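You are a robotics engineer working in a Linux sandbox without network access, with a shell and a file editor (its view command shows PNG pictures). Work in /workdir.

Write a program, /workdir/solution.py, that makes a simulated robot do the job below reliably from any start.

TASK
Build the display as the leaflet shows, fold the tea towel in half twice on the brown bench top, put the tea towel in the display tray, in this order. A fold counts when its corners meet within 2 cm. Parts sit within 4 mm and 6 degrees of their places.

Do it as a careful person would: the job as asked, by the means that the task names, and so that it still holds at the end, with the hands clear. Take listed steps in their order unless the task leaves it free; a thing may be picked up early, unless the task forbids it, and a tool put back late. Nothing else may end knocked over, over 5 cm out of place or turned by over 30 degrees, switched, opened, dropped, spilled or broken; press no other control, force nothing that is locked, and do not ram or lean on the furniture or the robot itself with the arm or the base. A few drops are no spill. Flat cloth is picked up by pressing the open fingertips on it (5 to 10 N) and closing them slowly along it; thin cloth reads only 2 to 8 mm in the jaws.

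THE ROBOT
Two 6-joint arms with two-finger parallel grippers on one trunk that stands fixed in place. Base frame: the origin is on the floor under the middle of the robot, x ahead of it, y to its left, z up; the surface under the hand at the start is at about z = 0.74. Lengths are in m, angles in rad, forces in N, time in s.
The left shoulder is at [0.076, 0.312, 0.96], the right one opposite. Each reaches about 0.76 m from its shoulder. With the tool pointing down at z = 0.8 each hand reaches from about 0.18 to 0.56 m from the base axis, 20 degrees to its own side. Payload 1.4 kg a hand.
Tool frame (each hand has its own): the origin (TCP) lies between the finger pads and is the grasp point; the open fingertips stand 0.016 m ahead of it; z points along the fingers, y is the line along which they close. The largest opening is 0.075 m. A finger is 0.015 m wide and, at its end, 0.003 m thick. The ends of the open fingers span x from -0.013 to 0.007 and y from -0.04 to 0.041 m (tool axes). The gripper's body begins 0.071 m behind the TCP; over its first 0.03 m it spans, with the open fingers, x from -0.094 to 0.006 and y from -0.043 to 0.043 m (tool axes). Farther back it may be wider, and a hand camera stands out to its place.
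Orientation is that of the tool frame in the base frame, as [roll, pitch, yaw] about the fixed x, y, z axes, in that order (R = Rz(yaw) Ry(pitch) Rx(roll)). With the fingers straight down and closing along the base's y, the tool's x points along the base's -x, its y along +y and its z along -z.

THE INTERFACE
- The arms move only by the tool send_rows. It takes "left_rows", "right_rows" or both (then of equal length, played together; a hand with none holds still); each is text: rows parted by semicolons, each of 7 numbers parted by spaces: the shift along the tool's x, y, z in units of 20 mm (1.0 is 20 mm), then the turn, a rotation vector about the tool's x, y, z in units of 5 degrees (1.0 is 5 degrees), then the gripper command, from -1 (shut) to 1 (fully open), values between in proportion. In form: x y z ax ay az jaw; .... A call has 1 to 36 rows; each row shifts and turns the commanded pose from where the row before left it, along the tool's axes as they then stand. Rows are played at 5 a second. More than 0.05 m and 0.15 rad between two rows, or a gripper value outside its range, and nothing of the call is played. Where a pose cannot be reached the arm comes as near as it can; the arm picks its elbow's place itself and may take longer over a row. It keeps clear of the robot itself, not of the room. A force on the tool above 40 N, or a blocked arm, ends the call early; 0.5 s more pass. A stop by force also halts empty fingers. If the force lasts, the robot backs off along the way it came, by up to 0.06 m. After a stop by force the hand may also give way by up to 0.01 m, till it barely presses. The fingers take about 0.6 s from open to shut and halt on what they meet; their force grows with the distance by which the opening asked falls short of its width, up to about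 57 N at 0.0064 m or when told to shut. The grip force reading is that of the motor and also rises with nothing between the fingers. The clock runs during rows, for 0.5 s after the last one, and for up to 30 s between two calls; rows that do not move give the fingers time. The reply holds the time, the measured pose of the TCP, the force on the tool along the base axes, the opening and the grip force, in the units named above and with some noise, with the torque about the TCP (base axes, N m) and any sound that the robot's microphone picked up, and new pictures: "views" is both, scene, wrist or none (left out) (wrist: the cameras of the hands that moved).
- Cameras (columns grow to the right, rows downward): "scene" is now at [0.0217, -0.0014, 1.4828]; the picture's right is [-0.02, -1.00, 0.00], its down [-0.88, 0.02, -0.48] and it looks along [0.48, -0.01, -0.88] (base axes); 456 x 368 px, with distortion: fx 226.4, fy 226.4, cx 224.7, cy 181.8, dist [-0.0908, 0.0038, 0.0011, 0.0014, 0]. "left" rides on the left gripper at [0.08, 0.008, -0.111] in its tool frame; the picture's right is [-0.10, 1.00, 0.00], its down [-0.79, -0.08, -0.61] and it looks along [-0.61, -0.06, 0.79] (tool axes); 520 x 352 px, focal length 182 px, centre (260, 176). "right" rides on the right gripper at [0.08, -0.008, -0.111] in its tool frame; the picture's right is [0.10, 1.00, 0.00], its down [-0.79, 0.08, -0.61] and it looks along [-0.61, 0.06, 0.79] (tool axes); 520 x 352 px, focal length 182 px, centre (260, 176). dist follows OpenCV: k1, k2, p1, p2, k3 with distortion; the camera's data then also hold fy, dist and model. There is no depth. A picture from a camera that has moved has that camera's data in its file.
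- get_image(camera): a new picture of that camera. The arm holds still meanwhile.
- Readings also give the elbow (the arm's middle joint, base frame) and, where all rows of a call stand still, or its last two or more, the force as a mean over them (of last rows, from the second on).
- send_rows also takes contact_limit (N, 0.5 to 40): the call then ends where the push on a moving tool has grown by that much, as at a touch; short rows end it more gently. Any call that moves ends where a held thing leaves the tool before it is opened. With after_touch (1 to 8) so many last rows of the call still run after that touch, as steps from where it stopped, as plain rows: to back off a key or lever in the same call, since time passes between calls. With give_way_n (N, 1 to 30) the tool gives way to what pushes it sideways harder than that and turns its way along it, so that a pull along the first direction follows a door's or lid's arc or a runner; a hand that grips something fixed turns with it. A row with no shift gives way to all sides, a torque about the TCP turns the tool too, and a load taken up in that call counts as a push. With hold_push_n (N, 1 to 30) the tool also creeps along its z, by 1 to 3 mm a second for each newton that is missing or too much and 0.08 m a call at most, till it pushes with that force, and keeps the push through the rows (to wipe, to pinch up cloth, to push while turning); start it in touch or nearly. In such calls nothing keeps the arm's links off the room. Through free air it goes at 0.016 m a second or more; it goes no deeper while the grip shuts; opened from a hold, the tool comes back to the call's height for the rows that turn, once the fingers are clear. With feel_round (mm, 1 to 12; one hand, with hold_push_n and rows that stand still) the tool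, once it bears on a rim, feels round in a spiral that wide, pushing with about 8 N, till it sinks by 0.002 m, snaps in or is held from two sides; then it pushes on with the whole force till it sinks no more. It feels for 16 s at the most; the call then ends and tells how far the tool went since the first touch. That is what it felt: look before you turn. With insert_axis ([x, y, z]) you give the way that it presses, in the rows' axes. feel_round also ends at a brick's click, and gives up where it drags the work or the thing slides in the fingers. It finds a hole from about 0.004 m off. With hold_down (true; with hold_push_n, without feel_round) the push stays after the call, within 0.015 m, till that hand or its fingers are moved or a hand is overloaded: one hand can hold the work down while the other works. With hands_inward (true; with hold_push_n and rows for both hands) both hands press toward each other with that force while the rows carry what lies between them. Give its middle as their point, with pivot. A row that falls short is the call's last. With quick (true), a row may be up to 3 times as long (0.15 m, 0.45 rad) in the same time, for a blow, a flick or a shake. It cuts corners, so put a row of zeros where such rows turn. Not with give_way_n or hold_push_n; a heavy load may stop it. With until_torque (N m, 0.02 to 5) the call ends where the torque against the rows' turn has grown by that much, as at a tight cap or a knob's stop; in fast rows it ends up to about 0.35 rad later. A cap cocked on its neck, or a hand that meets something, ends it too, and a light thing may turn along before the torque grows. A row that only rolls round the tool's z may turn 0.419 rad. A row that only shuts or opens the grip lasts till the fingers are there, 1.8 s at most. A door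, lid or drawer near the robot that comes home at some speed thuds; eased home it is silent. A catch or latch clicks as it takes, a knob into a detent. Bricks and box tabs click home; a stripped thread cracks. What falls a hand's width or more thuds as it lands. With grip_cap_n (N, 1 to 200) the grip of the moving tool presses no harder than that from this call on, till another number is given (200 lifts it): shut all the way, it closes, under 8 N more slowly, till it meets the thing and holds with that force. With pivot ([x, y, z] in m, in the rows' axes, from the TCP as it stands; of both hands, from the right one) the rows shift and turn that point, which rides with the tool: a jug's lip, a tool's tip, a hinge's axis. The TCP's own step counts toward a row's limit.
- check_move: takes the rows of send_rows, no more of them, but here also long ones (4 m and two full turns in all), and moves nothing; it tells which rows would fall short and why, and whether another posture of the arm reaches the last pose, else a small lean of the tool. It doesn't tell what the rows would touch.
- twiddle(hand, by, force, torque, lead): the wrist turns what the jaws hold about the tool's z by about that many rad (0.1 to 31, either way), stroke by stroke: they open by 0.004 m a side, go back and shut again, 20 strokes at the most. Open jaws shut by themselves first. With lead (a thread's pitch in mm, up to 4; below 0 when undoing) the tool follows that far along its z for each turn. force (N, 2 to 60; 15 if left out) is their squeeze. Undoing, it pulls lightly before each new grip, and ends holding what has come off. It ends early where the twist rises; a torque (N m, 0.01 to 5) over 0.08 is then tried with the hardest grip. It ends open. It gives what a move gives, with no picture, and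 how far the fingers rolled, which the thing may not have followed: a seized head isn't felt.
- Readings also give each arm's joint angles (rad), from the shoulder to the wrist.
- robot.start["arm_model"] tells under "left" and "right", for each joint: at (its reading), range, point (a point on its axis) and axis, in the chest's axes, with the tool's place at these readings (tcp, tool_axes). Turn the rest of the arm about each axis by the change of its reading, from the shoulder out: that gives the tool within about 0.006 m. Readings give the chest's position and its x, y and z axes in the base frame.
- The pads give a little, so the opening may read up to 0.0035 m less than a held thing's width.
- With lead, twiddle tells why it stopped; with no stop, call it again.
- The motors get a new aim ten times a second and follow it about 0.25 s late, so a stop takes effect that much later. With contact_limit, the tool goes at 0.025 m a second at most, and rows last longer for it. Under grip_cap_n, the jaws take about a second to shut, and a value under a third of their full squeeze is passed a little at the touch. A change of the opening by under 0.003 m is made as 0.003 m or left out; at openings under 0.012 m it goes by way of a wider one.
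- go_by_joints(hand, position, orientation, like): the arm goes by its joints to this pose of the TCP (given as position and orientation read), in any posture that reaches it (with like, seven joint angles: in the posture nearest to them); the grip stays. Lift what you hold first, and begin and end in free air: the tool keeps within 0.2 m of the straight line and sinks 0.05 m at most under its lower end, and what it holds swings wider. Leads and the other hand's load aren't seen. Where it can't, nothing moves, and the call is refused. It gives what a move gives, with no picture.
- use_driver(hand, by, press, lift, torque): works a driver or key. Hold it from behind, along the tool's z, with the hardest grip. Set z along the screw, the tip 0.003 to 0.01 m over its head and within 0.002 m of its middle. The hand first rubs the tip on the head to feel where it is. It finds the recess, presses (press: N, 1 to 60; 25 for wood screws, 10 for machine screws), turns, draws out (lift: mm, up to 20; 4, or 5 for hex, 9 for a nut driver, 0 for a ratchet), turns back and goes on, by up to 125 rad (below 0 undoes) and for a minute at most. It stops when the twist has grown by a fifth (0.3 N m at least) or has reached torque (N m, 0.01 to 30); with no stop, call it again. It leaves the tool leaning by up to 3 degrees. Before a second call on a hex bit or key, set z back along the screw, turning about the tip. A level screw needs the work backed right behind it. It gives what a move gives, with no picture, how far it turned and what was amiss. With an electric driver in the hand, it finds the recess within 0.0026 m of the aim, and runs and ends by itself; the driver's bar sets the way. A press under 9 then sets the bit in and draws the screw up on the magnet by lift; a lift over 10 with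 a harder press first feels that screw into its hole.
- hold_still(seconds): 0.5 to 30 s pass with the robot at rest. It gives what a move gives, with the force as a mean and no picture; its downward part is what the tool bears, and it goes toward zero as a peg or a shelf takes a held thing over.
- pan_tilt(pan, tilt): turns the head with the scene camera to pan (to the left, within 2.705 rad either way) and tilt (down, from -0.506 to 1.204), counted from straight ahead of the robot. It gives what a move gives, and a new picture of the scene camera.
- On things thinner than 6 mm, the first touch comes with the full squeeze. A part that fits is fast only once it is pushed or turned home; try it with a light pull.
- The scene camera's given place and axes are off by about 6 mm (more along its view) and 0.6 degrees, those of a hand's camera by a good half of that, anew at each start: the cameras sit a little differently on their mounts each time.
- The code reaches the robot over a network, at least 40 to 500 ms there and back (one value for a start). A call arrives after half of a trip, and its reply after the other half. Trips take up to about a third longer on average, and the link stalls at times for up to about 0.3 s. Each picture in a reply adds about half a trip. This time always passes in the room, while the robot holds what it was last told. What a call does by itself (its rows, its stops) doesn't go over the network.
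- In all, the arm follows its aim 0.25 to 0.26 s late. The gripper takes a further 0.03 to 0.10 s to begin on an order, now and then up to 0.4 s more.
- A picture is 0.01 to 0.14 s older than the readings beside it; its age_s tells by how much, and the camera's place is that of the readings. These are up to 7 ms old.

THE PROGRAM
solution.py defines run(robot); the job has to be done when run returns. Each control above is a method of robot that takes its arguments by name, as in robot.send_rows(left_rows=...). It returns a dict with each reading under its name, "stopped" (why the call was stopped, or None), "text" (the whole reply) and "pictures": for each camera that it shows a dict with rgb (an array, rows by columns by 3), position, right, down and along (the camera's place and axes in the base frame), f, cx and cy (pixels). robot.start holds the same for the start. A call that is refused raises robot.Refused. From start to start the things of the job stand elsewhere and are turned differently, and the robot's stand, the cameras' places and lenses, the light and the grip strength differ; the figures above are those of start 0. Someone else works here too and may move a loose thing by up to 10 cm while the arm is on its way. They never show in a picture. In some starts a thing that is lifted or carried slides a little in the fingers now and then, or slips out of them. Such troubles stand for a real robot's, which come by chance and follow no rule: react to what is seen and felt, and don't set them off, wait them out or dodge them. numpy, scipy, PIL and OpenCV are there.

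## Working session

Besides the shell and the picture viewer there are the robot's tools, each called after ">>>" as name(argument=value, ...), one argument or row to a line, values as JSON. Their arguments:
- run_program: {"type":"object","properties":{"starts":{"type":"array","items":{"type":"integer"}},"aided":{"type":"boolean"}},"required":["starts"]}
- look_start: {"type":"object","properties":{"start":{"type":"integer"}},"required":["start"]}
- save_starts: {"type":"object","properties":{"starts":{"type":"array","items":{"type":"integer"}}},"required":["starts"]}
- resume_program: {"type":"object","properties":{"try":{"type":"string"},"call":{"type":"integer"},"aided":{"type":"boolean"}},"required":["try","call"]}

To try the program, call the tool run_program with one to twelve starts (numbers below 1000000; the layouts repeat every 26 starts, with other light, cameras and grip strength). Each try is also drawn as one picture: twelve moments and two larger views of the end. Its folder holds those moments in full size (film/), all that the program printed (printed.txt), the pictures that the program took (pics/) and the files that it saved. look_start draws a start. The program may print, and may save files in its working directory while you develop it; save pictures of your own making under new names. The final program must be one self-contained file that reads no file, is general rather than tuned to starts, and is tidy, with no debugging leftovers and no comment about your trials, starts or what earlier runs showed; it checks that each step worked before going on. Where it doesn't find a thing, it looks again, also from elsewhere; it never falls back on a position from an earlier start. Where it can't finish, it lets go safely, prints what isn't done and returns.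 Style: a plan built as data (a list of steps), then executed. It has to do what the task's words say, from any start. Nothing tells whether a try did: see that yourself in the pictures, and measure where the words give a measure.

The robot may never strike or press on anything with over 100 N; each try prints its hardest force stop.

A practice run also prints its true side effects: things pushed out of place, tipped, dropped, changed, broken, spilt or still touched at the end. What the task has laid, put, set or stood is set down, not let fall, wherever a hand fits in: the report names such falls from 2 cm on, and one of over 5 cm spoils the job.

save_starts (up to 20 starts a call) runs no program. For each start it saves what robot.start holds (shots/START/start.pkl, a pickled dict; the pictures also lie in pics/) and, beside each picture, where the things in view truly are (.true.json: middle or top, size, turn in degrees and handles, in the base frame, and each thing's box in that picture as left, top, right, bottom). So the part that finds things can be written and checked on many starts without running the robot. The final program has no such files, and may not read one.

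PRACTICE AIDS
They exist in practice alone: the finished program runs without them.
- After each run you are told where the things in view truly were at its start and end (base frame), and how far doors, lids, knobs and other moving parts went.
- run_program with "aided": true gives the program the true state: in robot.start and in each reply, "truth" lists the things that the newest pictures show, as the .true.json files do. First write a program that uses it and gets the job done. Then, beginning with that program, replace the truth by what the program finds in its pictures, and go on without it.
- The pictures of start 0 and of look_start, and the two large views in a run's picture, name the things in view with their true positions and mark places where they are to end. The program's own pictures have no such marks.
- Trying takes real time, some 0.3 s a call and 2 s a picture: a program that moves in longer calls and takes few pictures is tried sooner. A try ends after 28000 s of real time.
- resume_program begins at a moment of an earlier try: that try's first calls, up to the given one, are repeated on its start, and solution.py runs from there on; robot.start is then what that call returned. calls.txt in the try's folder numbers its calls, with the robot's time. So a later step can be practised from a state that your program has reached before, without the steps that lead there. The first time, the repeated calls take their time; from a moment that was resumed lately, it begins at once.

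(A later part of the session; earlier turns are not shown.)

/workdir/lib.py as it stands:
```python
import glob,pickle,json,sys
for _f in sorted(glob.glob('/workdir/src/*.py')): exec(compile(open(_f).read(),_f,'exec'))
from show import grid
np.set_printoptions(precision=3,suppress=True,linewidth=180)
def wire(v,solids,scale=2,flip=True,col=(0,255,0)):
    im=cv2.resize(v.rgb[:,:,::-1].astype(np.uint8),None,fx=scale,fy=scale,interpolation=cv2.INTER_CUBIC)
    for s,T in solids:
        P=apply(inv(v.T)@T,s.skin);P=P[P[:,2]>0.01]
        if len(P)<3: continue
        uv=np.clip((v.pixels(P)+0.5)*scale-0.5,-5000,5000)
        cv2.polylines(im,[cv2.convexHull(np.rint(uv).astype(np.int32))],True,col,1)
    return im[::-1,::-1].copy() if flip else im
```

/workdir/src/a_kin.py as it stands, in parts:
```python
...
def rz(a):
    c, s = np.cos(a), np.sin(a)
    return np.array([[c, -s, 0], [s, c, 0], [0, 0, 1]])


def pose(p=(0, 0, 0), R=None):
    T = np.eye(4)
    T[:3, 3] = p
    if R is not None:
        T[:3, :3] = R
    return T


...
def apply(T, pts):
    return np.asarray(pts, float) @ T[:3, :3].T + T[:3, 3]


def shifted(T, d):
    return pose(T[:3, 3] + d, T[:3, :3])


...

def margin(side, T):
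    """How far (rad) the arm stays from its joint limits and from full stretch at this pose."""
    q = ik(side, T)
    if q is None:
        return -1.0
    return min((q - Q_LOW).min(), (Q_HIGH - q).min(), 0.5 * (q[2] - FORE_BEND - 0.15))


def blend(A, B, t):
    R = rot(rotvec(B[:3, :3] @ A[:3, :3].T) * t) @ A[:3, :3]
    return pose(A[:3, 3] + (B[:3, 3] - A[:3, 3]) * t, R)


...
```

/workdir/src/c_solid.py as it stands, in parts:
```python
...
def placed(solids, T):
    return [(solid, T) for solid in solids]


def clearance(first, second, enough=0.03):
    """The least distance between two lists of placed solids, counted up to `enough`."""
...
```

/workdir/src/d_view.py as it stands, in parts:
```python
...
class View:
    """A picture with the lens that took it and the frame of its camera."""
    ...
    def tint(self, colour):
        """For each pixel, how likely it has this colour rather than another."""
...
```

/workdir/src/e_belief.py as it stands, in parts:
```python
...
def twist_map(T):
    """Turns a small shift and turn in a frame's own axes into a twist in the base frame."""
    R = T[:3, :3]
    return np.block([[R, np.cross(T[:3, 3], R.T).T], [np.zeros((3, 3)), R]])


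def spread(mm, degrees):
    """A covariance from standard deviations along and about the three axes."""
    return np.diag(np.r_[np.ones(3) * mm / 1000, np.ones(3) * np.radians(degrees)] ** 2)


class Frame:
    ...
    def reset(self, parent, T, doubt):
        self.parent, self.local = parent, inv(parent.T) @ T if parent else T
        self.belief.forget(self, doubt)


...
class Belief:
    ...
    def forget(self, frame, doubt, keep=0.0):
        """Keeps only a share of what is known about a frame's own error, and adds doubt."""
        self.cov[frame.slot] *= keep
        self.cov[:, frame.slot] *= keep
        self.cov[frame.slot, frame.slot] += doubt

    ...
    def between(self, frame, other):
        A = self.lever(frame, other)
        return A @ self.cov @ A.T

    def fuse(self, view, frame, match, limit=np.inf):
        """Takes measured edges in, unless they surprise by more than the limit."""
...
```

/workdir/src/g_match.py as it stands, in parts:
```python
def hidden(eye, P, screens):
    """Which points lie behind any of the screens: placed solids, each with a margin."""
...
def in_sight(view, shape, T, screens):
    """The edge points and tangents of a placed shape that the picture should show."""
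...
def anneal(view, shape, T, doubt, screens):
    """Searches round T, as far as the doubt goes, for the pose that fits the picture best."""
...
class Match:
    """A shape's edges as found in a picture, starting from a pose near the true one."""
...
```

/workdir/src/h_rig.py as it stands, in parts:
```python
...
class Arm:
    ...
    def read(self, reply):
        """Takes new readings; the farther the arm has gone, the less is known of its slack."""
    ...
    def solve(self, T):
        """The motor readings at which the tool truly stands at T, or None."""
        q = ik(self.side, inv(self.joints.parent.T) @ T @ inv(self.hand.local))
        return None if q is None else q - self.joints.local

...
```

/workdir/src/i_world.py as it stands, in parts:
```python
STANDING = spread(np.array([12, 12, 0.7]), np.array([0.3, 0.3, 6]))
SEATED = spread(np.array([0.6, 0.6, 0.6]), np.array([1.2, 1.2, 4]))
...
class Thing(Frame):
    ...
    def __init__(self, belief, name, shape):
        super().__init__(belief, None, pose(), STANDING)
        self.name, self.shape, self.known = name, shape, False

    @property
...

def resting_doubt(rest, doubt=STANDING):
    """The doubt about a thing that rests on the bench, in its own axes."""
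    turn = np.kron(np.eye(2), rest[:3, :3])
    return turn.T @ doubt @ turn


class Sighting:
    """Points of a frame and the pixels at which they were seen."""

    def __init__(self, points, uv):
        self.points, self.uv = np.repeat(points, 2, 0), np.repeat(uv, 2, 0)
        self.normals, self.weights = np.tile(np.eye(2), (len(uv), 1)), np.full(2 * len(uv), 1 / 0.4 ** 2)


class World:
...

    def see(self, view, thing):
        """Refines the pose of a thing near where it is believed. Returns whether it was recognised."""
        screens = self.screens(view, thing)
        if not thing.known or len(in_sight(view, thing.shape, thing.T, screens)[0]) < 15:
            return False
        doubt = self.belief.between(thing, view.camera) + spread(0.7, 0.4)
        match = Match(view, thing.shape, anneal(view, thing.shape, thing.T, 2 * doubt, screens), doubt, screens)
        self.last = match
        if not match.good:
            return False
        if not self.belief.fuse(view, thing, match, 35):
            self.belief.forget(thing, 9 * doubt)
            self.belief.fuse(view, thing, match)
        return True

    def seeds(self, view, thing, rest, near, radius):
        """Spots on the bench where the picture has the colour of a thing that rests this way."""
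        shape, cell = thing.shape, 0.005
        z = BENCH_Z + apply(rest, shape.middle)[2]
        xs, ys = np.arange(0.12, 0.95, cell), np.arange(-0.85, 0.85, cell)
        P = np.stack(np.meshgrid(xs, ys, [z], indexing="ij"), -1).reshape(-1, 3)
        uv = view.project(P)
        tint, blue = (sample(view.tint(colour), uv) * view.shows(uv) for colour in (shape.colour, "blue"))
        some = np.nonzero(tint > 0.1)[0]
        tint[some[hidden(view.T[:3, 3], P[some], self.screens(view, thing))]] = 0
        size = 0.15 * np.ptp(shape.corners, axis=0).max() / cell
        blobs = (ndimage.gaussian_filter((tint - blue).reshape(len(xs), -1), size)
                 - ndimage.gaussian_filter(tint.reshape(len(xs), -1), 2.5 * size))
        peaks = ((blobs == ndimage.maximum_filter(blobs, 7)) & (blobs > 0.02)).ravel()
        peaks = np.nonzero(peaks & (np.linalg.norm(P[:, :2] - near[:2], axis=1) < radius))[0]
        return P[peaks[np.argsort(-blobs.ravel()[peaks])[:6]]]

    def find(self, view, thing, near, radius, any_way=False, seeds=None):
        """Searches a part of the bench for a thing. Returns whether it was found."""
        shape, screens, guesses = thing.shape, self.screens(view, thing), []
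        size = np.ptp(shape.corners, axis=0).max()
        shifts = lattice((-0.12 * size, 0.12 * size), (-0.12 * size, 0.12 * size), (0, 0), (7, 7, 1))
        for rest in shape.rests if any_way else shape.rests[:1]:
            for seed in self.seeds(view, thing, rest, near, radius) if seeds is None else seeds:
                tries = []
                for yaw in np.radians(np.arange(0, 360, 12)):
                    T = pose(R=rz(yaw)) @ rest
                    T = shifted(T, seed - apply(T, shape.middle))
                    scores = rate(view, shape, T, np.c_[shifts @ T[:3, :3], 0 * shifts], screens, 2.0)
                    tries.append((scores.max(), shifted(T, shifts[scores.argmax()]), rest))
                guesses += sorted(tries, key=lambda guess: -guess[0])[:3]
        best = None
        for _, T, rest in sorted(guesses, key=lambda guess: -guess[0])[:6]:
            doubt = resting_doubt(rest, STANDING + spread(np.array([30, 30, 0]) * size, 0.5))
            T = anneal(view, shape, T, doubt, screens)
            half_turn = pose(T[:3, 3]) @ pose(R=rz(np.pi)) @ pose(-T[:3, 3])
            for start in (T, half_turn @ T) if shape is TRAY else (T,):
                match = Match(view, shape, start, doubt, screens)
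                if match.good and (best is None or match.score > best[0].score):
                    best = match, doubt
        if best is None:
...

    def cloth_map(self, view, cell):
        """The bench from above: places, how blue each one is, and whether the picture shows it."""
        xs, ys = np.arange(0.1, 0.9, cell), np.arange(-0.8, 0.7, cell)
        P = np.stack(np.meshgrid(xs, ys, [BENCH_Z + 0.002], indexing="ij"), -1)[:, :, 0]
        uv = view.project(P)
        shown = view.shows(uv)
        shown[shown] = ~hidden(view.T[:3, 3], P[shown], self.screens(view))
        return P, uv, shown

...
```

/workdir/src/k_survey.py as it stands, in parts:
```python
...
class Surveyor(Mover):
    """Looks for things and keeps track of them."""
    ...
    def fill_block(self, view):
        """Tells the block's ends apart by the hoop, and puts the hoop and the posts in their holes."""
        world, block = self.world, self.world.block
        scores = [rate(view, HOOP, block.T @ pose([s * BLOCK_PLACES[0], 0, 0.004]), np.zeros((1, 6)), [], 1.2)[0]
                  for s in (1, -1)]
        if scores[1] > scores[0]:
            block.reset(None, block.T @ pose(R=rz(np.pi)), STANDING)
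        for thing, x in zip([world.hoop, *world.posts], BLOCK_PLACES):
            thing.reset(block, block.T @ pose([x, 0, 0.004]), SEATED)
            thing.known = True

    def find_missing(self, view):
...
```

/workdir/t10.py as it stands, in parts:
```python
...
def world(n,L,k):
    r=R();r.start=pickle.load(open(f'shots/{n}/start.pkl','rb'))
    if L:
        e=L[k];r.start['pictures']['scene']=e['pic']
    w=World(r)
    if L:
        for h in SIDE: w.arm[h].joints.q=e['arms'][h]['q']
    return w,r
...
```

View /workdir/v/a.png

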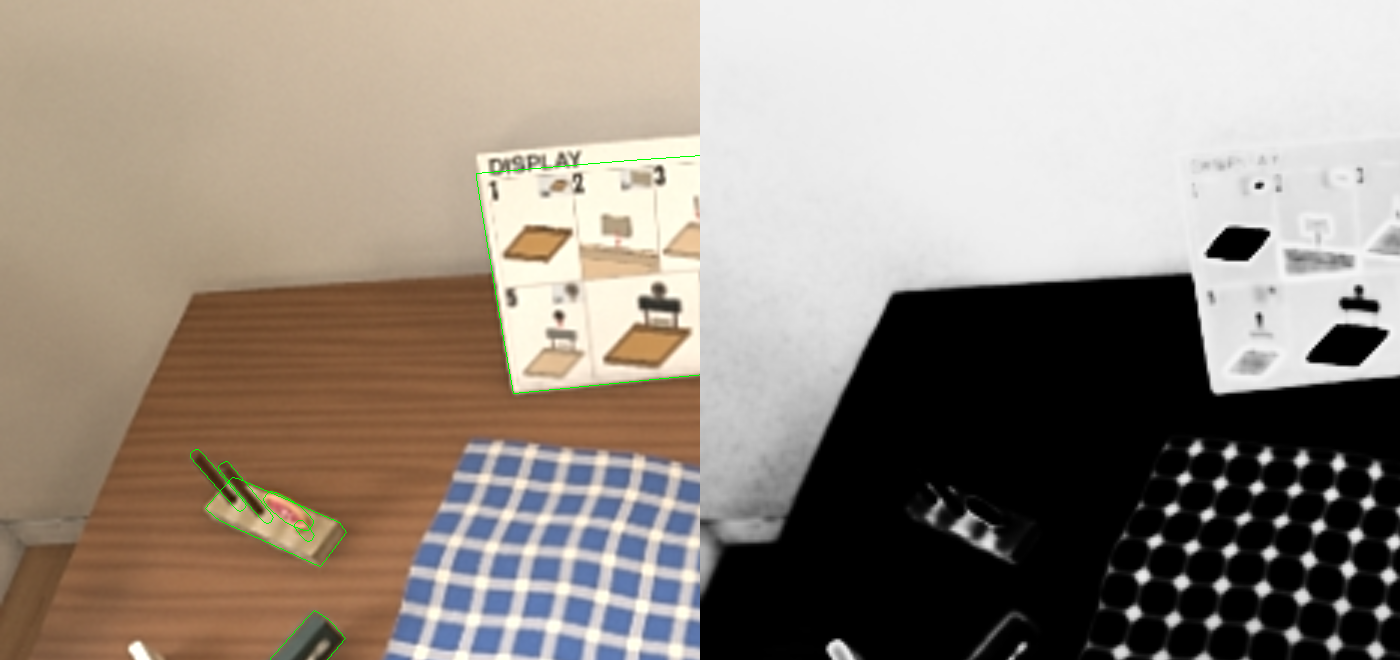

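```bash
cd /workdir && python3 - <<'E'
import re
p='src/i_world.py';s=open(p).read()
old=s[s.index("        some = np.nonzero(tint > 0.1)[0]"):s.index("    def find(self")]
new='''        size = 0.15 * np.ptp(shape.corners, axis=0).max() / cell
        blobs = (ndimage.gaussian_filter((tint - blue).reshape(len(xs), -1), size)
                 - ndimage.gaussian_filter(tint.reshape(len(xs), -1), 2.5 * size))
        peaks = ((blobs == ndimage.maximum_filter(blobs, 7)) & (blobs > 0.02)).ravel()
        peaks = np.nonzero(peaks & (np.linalg.norm(P[:, :2] - near[:2], axis=1) < radius))[0]
        peaks = peaks[~hidden(view.T[:3, 3], P[peaks], self.screens(view, thing))]
        return P[peaks[np.argsort(-blobs.ravel()[peaks])[:6]]]

'''
s=s.replace(old,new)
old=s[s.index("    def see(self"):s.index("    def seeds(self")]
new='''    def see(self, view, thing):
        """Refines the pose of a thing near where it is believed. Returns whether it was recognised, None if hidden."""
        shape, screens = thing.shape, self.screens(view, thing)
        if not thing.known or len(in_sight(view, shape, thing.T, screens)[0]) < 15:
            return None
        doubt = self.belief.between(thing, view.camera) + spread(0.7, 0.4)
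        match = Match(view, shape, anneal(view, shape, thing.T, 2 * doubt, screens), doubt, screens)
        if match.quality < 0.75:
            wide = doubt + thing.play
            moved = Match(view, shape, anneal(view, shape, thing.T, wide, screens), wide, screens)
            if moved.good and moved.score > match.score + 0.12 and moved.quality > match.quality + 0.05:
                self.belief.forget(thing, thing.play, 1.0)
                match = moved
        if match.good and not self.belief.fuse(view, thing, match, 35):
            self.belief.forget(thing, thing.play, 1.0)
            return self.belief.fuse(view, thing, match, 70)
        return match.good

'''
s=s.replace(old,new)
s=s.replace('''        self.name, self.shape, self.known = name, shape, False
''','''        self.name, self.shape, self.known, self.play = name, shape, False, STANDING

    def put(self, parent, T, doubt, play):
        """Believes the thing to be at T, fixed to a parent; `play` is how far it may come to shift there."""
        self.reset(parent, T, doubt)
        self.known, self.play = True, play
''')
old=s[s.index("def resting_doubt"):s.index("class Sighting")]
new='''def doubt_about(point, R, doubt, T):
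    """A doubt given about a point along the axes R, in the axes of a thing at T."""
    A = np.linalg.solve(twist_map(T), twist_map(pose(point, R)))
    return A @ doubt @ A.T


'''
s=s.replace(old,new)
old=s[s.index("        best = None\n"):s.index("    def cloth_map")]
new='''        best, others = None, [s for other in self.things if other is not thing and not other.parent for s in other.solids]
        for _, T in sorted(guesses, key=lambda guess: -guess[0])[:6]:
            play = doubt_about(apply(T, shape.middle), np.eye(3), STANDING, T)
            doubt = play + doubt_about(apply(T, shape.middle), np.eye(3), spread(np.array([30 * size] * 2 + [2]), 0.5), T)
            T = anneal(view, shape, T, doubt, screens)
            half_turn = pose(T[:3, 3]) @ pose(R=rz(np.pi)) @ pose(-T[:3, 3])
            for start in (T, half_turn @ T) if shape is TRAY else (T,):
                match = Match(view, shape, start, doubt, screens)
                if match.good and match.score > 0.8 and (best is None or match.score > best[0].score) and (
                        any_way or clearance(placed(shape.solids, match.T), others) > -0.004):
                    best = match, doubt, play
        if best is None:
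            return False
        thing.put(None, best[0].T, *best[1:])
        self.belief.fuse(view, thing, best[0])
        return True

'''
s=s.replace(old,new)
s=s.replace("tries.append((scores.max(), shifted(T, shifts[scores.argmax()]), rest))","tries.append((scores.max(), shifted(T, shifts[scores.argmax()])))")
open(p,'w').write(s)
p='src/k_survey.py';s=open(p).read()
s=s.replace('''            thing.reset(block, block.T @ pose([x, 0, 0.004]), SEATED)
            thing.known = True
''','''            thing.put(block, block.T @ pose([x, 0, 0.004]), SEATED, SEATED)
''')
open(p,'w').write(s)
p='src/a_kin.py';s=open(p).read()
s=s.replace(s[s.index("def margin("):s.index("def blend(")],"")
open(p,'w').write(s)
E
time python3 t16.py
```

```text
2 [] [-5.5 -6.5  1.7] [-8.3 -4.1 -0.6] [-7.  -2.7 -2.2] [-8.3 -3.8 -0.7] [0. 0. 0. 0. 0. 0.] [0. 0. 0. 0. 0. 0.]
6 [] [17.   0.6  2.8] [11.5  2.3  0.9] [10.1  0.9 -0.3] [15.9  5.2 -1.6] [0. 0. 0. 0. 0. 0.] [0. 0. 0. 0. 0. 0.]
7 [] [0.4 2.2 1. ] [-0.7  5.8 -0. ] [ 0.3  5.7 -1.8] [-1.3  5.6  2.2] [ 0.1 -0.  -0.2  2.6  0.4 -4.6] [-0.   0.   0.4  0.7 -1.4  2.3]
9 [] [-2.  -2.1  0.5] [ 3.7 -5.2 -0.5] [ 3.5 -3.6  0.3] [ 3.6 -5.3 -0.9] [-0.2 -0.  -0.3 -5.2 -1.1  0.6] [-0.1  0.1  0.8  1.5 -0.6 -0.9]
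11 ['label'] [ 1.2  5.8 -1.1] [-2.1  2.4 -0.8] [-2.3  1.9 -0.1] [-331. -539. -740.] [ 0.  -0.3  0.5  0.8  0.1 -0.7] [-0.1 -0.7  1.5  3.7 -1.5  0.3]
15 [] [ 0.   3.  -1.9] [-0.3  3.  -2.1] [-0.7  3.4 -0.7] [-0.8  2.1 -0.8] [-0.1 -0.   0.6 -1.8 -0.5  1. ] [-0.1 -0.5  0.6  2.2 -1.   2. ]
21 [] [11.1  3.7  2.9] [13.9  6.2  1.2] [13.6  7.  -0.6] [14.   5.9 -0.2] [0. 0. 0. 0. 0. 0.] [0. 0. 0. 0. 0. 0.]
23 [] [-10.8  -7.3   0.6] [ 0.7 -6.1 -0.6] [-0.1 -4.  -0.7] [-1.1 -5.9 -0. ] [0. 0. 0. 0. 0. 0.] [0. 0. 0. 0. 0. 0.]
real	0m54.404s
user	1m13.071s
sys	0m0.652s
```

```bash
cd /workdir && cat > t17.py <<'E'
from t10 import *
L=pickle.load(open('runs/012_start37/log.pkl','rb'));n=11
w,r=world(n,L,2);S=Surveyor(w);v=View(L[2]['pic'],w.head)
S.find_missing(v)
print(w.seeds(v,w.label,np.eye(4),np.array([0.45,0.05]),0.72))
tr={t['name']:t for t in json.load(open(f'shots/{n}/pics/000_scene.true.json'))['things'] if 'centre' in t}['cream label block'];print(tr)
T=pose([*tr['centre'][:2],0.74],rz(np.radians(tr['yaw'])))
sc=w.screens(v,w.label)
m=Match(v,LABEL,anneal(v,LABEL,T,STANDING,sc),STANDING,sc);print(m.count,m.quality,m.score)
im=wire(v,[(s,T) for s,T,_ in sc]+placed(LABEL.solids,m.T),5,False)
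cv2.imwrite('v/a.png',im[900:1400,:600])
E
python3 t17.py
```

```text
[[ 0.945  0.51   0.763]
 [ 0.74  -0.22   0.763]
 [ 0.945 -0.455  0.763]
 [ 0.945  0.315  0.763]
 [ 0.5    0.455  0.763]
 [ 0.715  0.015  0.763]]
{'name': 'cream label block', 'centre': [0.331, 0.539, 0.763], 'size': [0.07, 0.012, 0.046], 'yaw': 43.0, 'tilt': 0, 'foot_top_z': [0.74, 0.786], 'box': [58, 164, 76, 184]}
85 0.8705882352941177 1.2683321801615974
```

View /workdir/v/a.png

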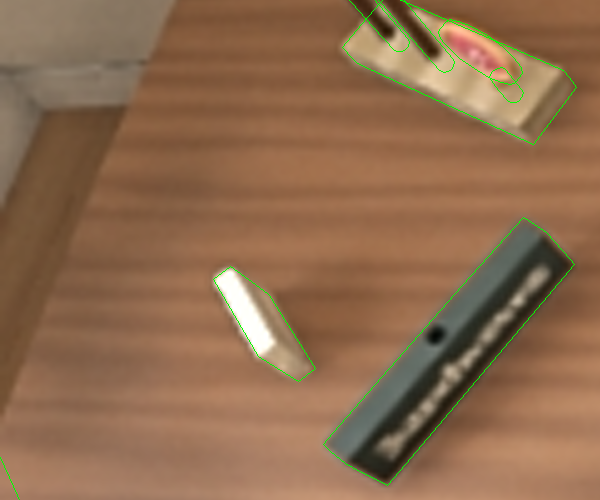

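```bash
cd /workdir && sed -i 's/- ndimage.gaussian_filter(tint.reshape(len(xs), -1), 2.5 \* size))/- 1.8 * ndimage.gaussian_filter(tint.reshape(len(xs), -1), 4 * size))/' src/i_world.py && python3 t17.py && python3 t16.py | cut -c1-110
```

```text
[[ 0.5    0.455  0.763]
 [ 0.475  0.42   0.763]
 [ 0.945  0.51   0.763]
 [ 0.945 -0.45   0.763]
 [ 0.345  0.56   0.763]
 [ 0.945  0.32   0.763]]
{'name': 'cream label block', 'centre': [0.331, 0.539, 0.763], 'size': [0.07, 0.012, 0.046], 'yaw': 43.0, 'tilt': 0, 'foot_top_z': [0.74, 0.786], 'box': [58, 164, 76, 184]}
85 0.8705882352941177 1.2668558429759302
2 [] [-5.  -6.6  0.2] [-7.6 -3.6 -0.5] [-6.5 -2.3 -2.1] [-7.2 -3.4 -1.1] [0. 0. 0. 0. 0. 0.] [0. 0. 0. 0. 0. 0
6 [] [17.3  1.1  3.7] [12.2  2.3  0.5] [10.5  0.8 -0.1] [15.9  4.9 -0.9] [0. 0. 0. 0. 0. 0.] [0. 0. 0. 0. 0. 0
7 [] [0.1 2.1 0.9] [-0.8  5.6  0.2] [ 0.2  5.5 -1.5] [-1.3  5.5  2. ] [ 0.1 -0.  -0.   2.5  0.5 -4.7] [-0.   0
9 [] [-1.8 -2.4 -0.6] [ 3.9 -4.8 -0.6] [ 3.7 -3.1  0.3] [ 3.8 -4.9 -1.2] [-0.2 -0.  -0.3 -5.2 -1.1  0.5] [-0.1
11 [] [-0.6  6.4  0.4] [-2.5  3.  -1.7] [-2.7  2.1 -0.7] [-3.9  3.1 -2.1] [ 0.1 -0.2  0.5  0.7  0.3 -0.6] [-0.
15 [] [-0.9  3.  -2.1] [-0.5  2.9 -1.7] [-0.9  3.4 -0.2] [-1.1  2.2 -0.3] [-0.1 -0.   0.5 -1.8 -0.5  1. ] [-0.
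21 [] [12.9  2.7 -0. ] [14.7  6.6  0.2] [13.5  6.7  0.1] [14.4  6.1 -0.4] [0. 0. 0. 0. 0. 0.] [0. 0. 0. 0. 0. 
23 [] [-10.8  -7.1   0.4] [ 0.2 -6.   0. ] [ 0.1 -3.6 -0.8] [-1.3 -5.7  0.4] [0. 0. 0. 0. 0. 0.] [0. 0. 0. 0. 
```

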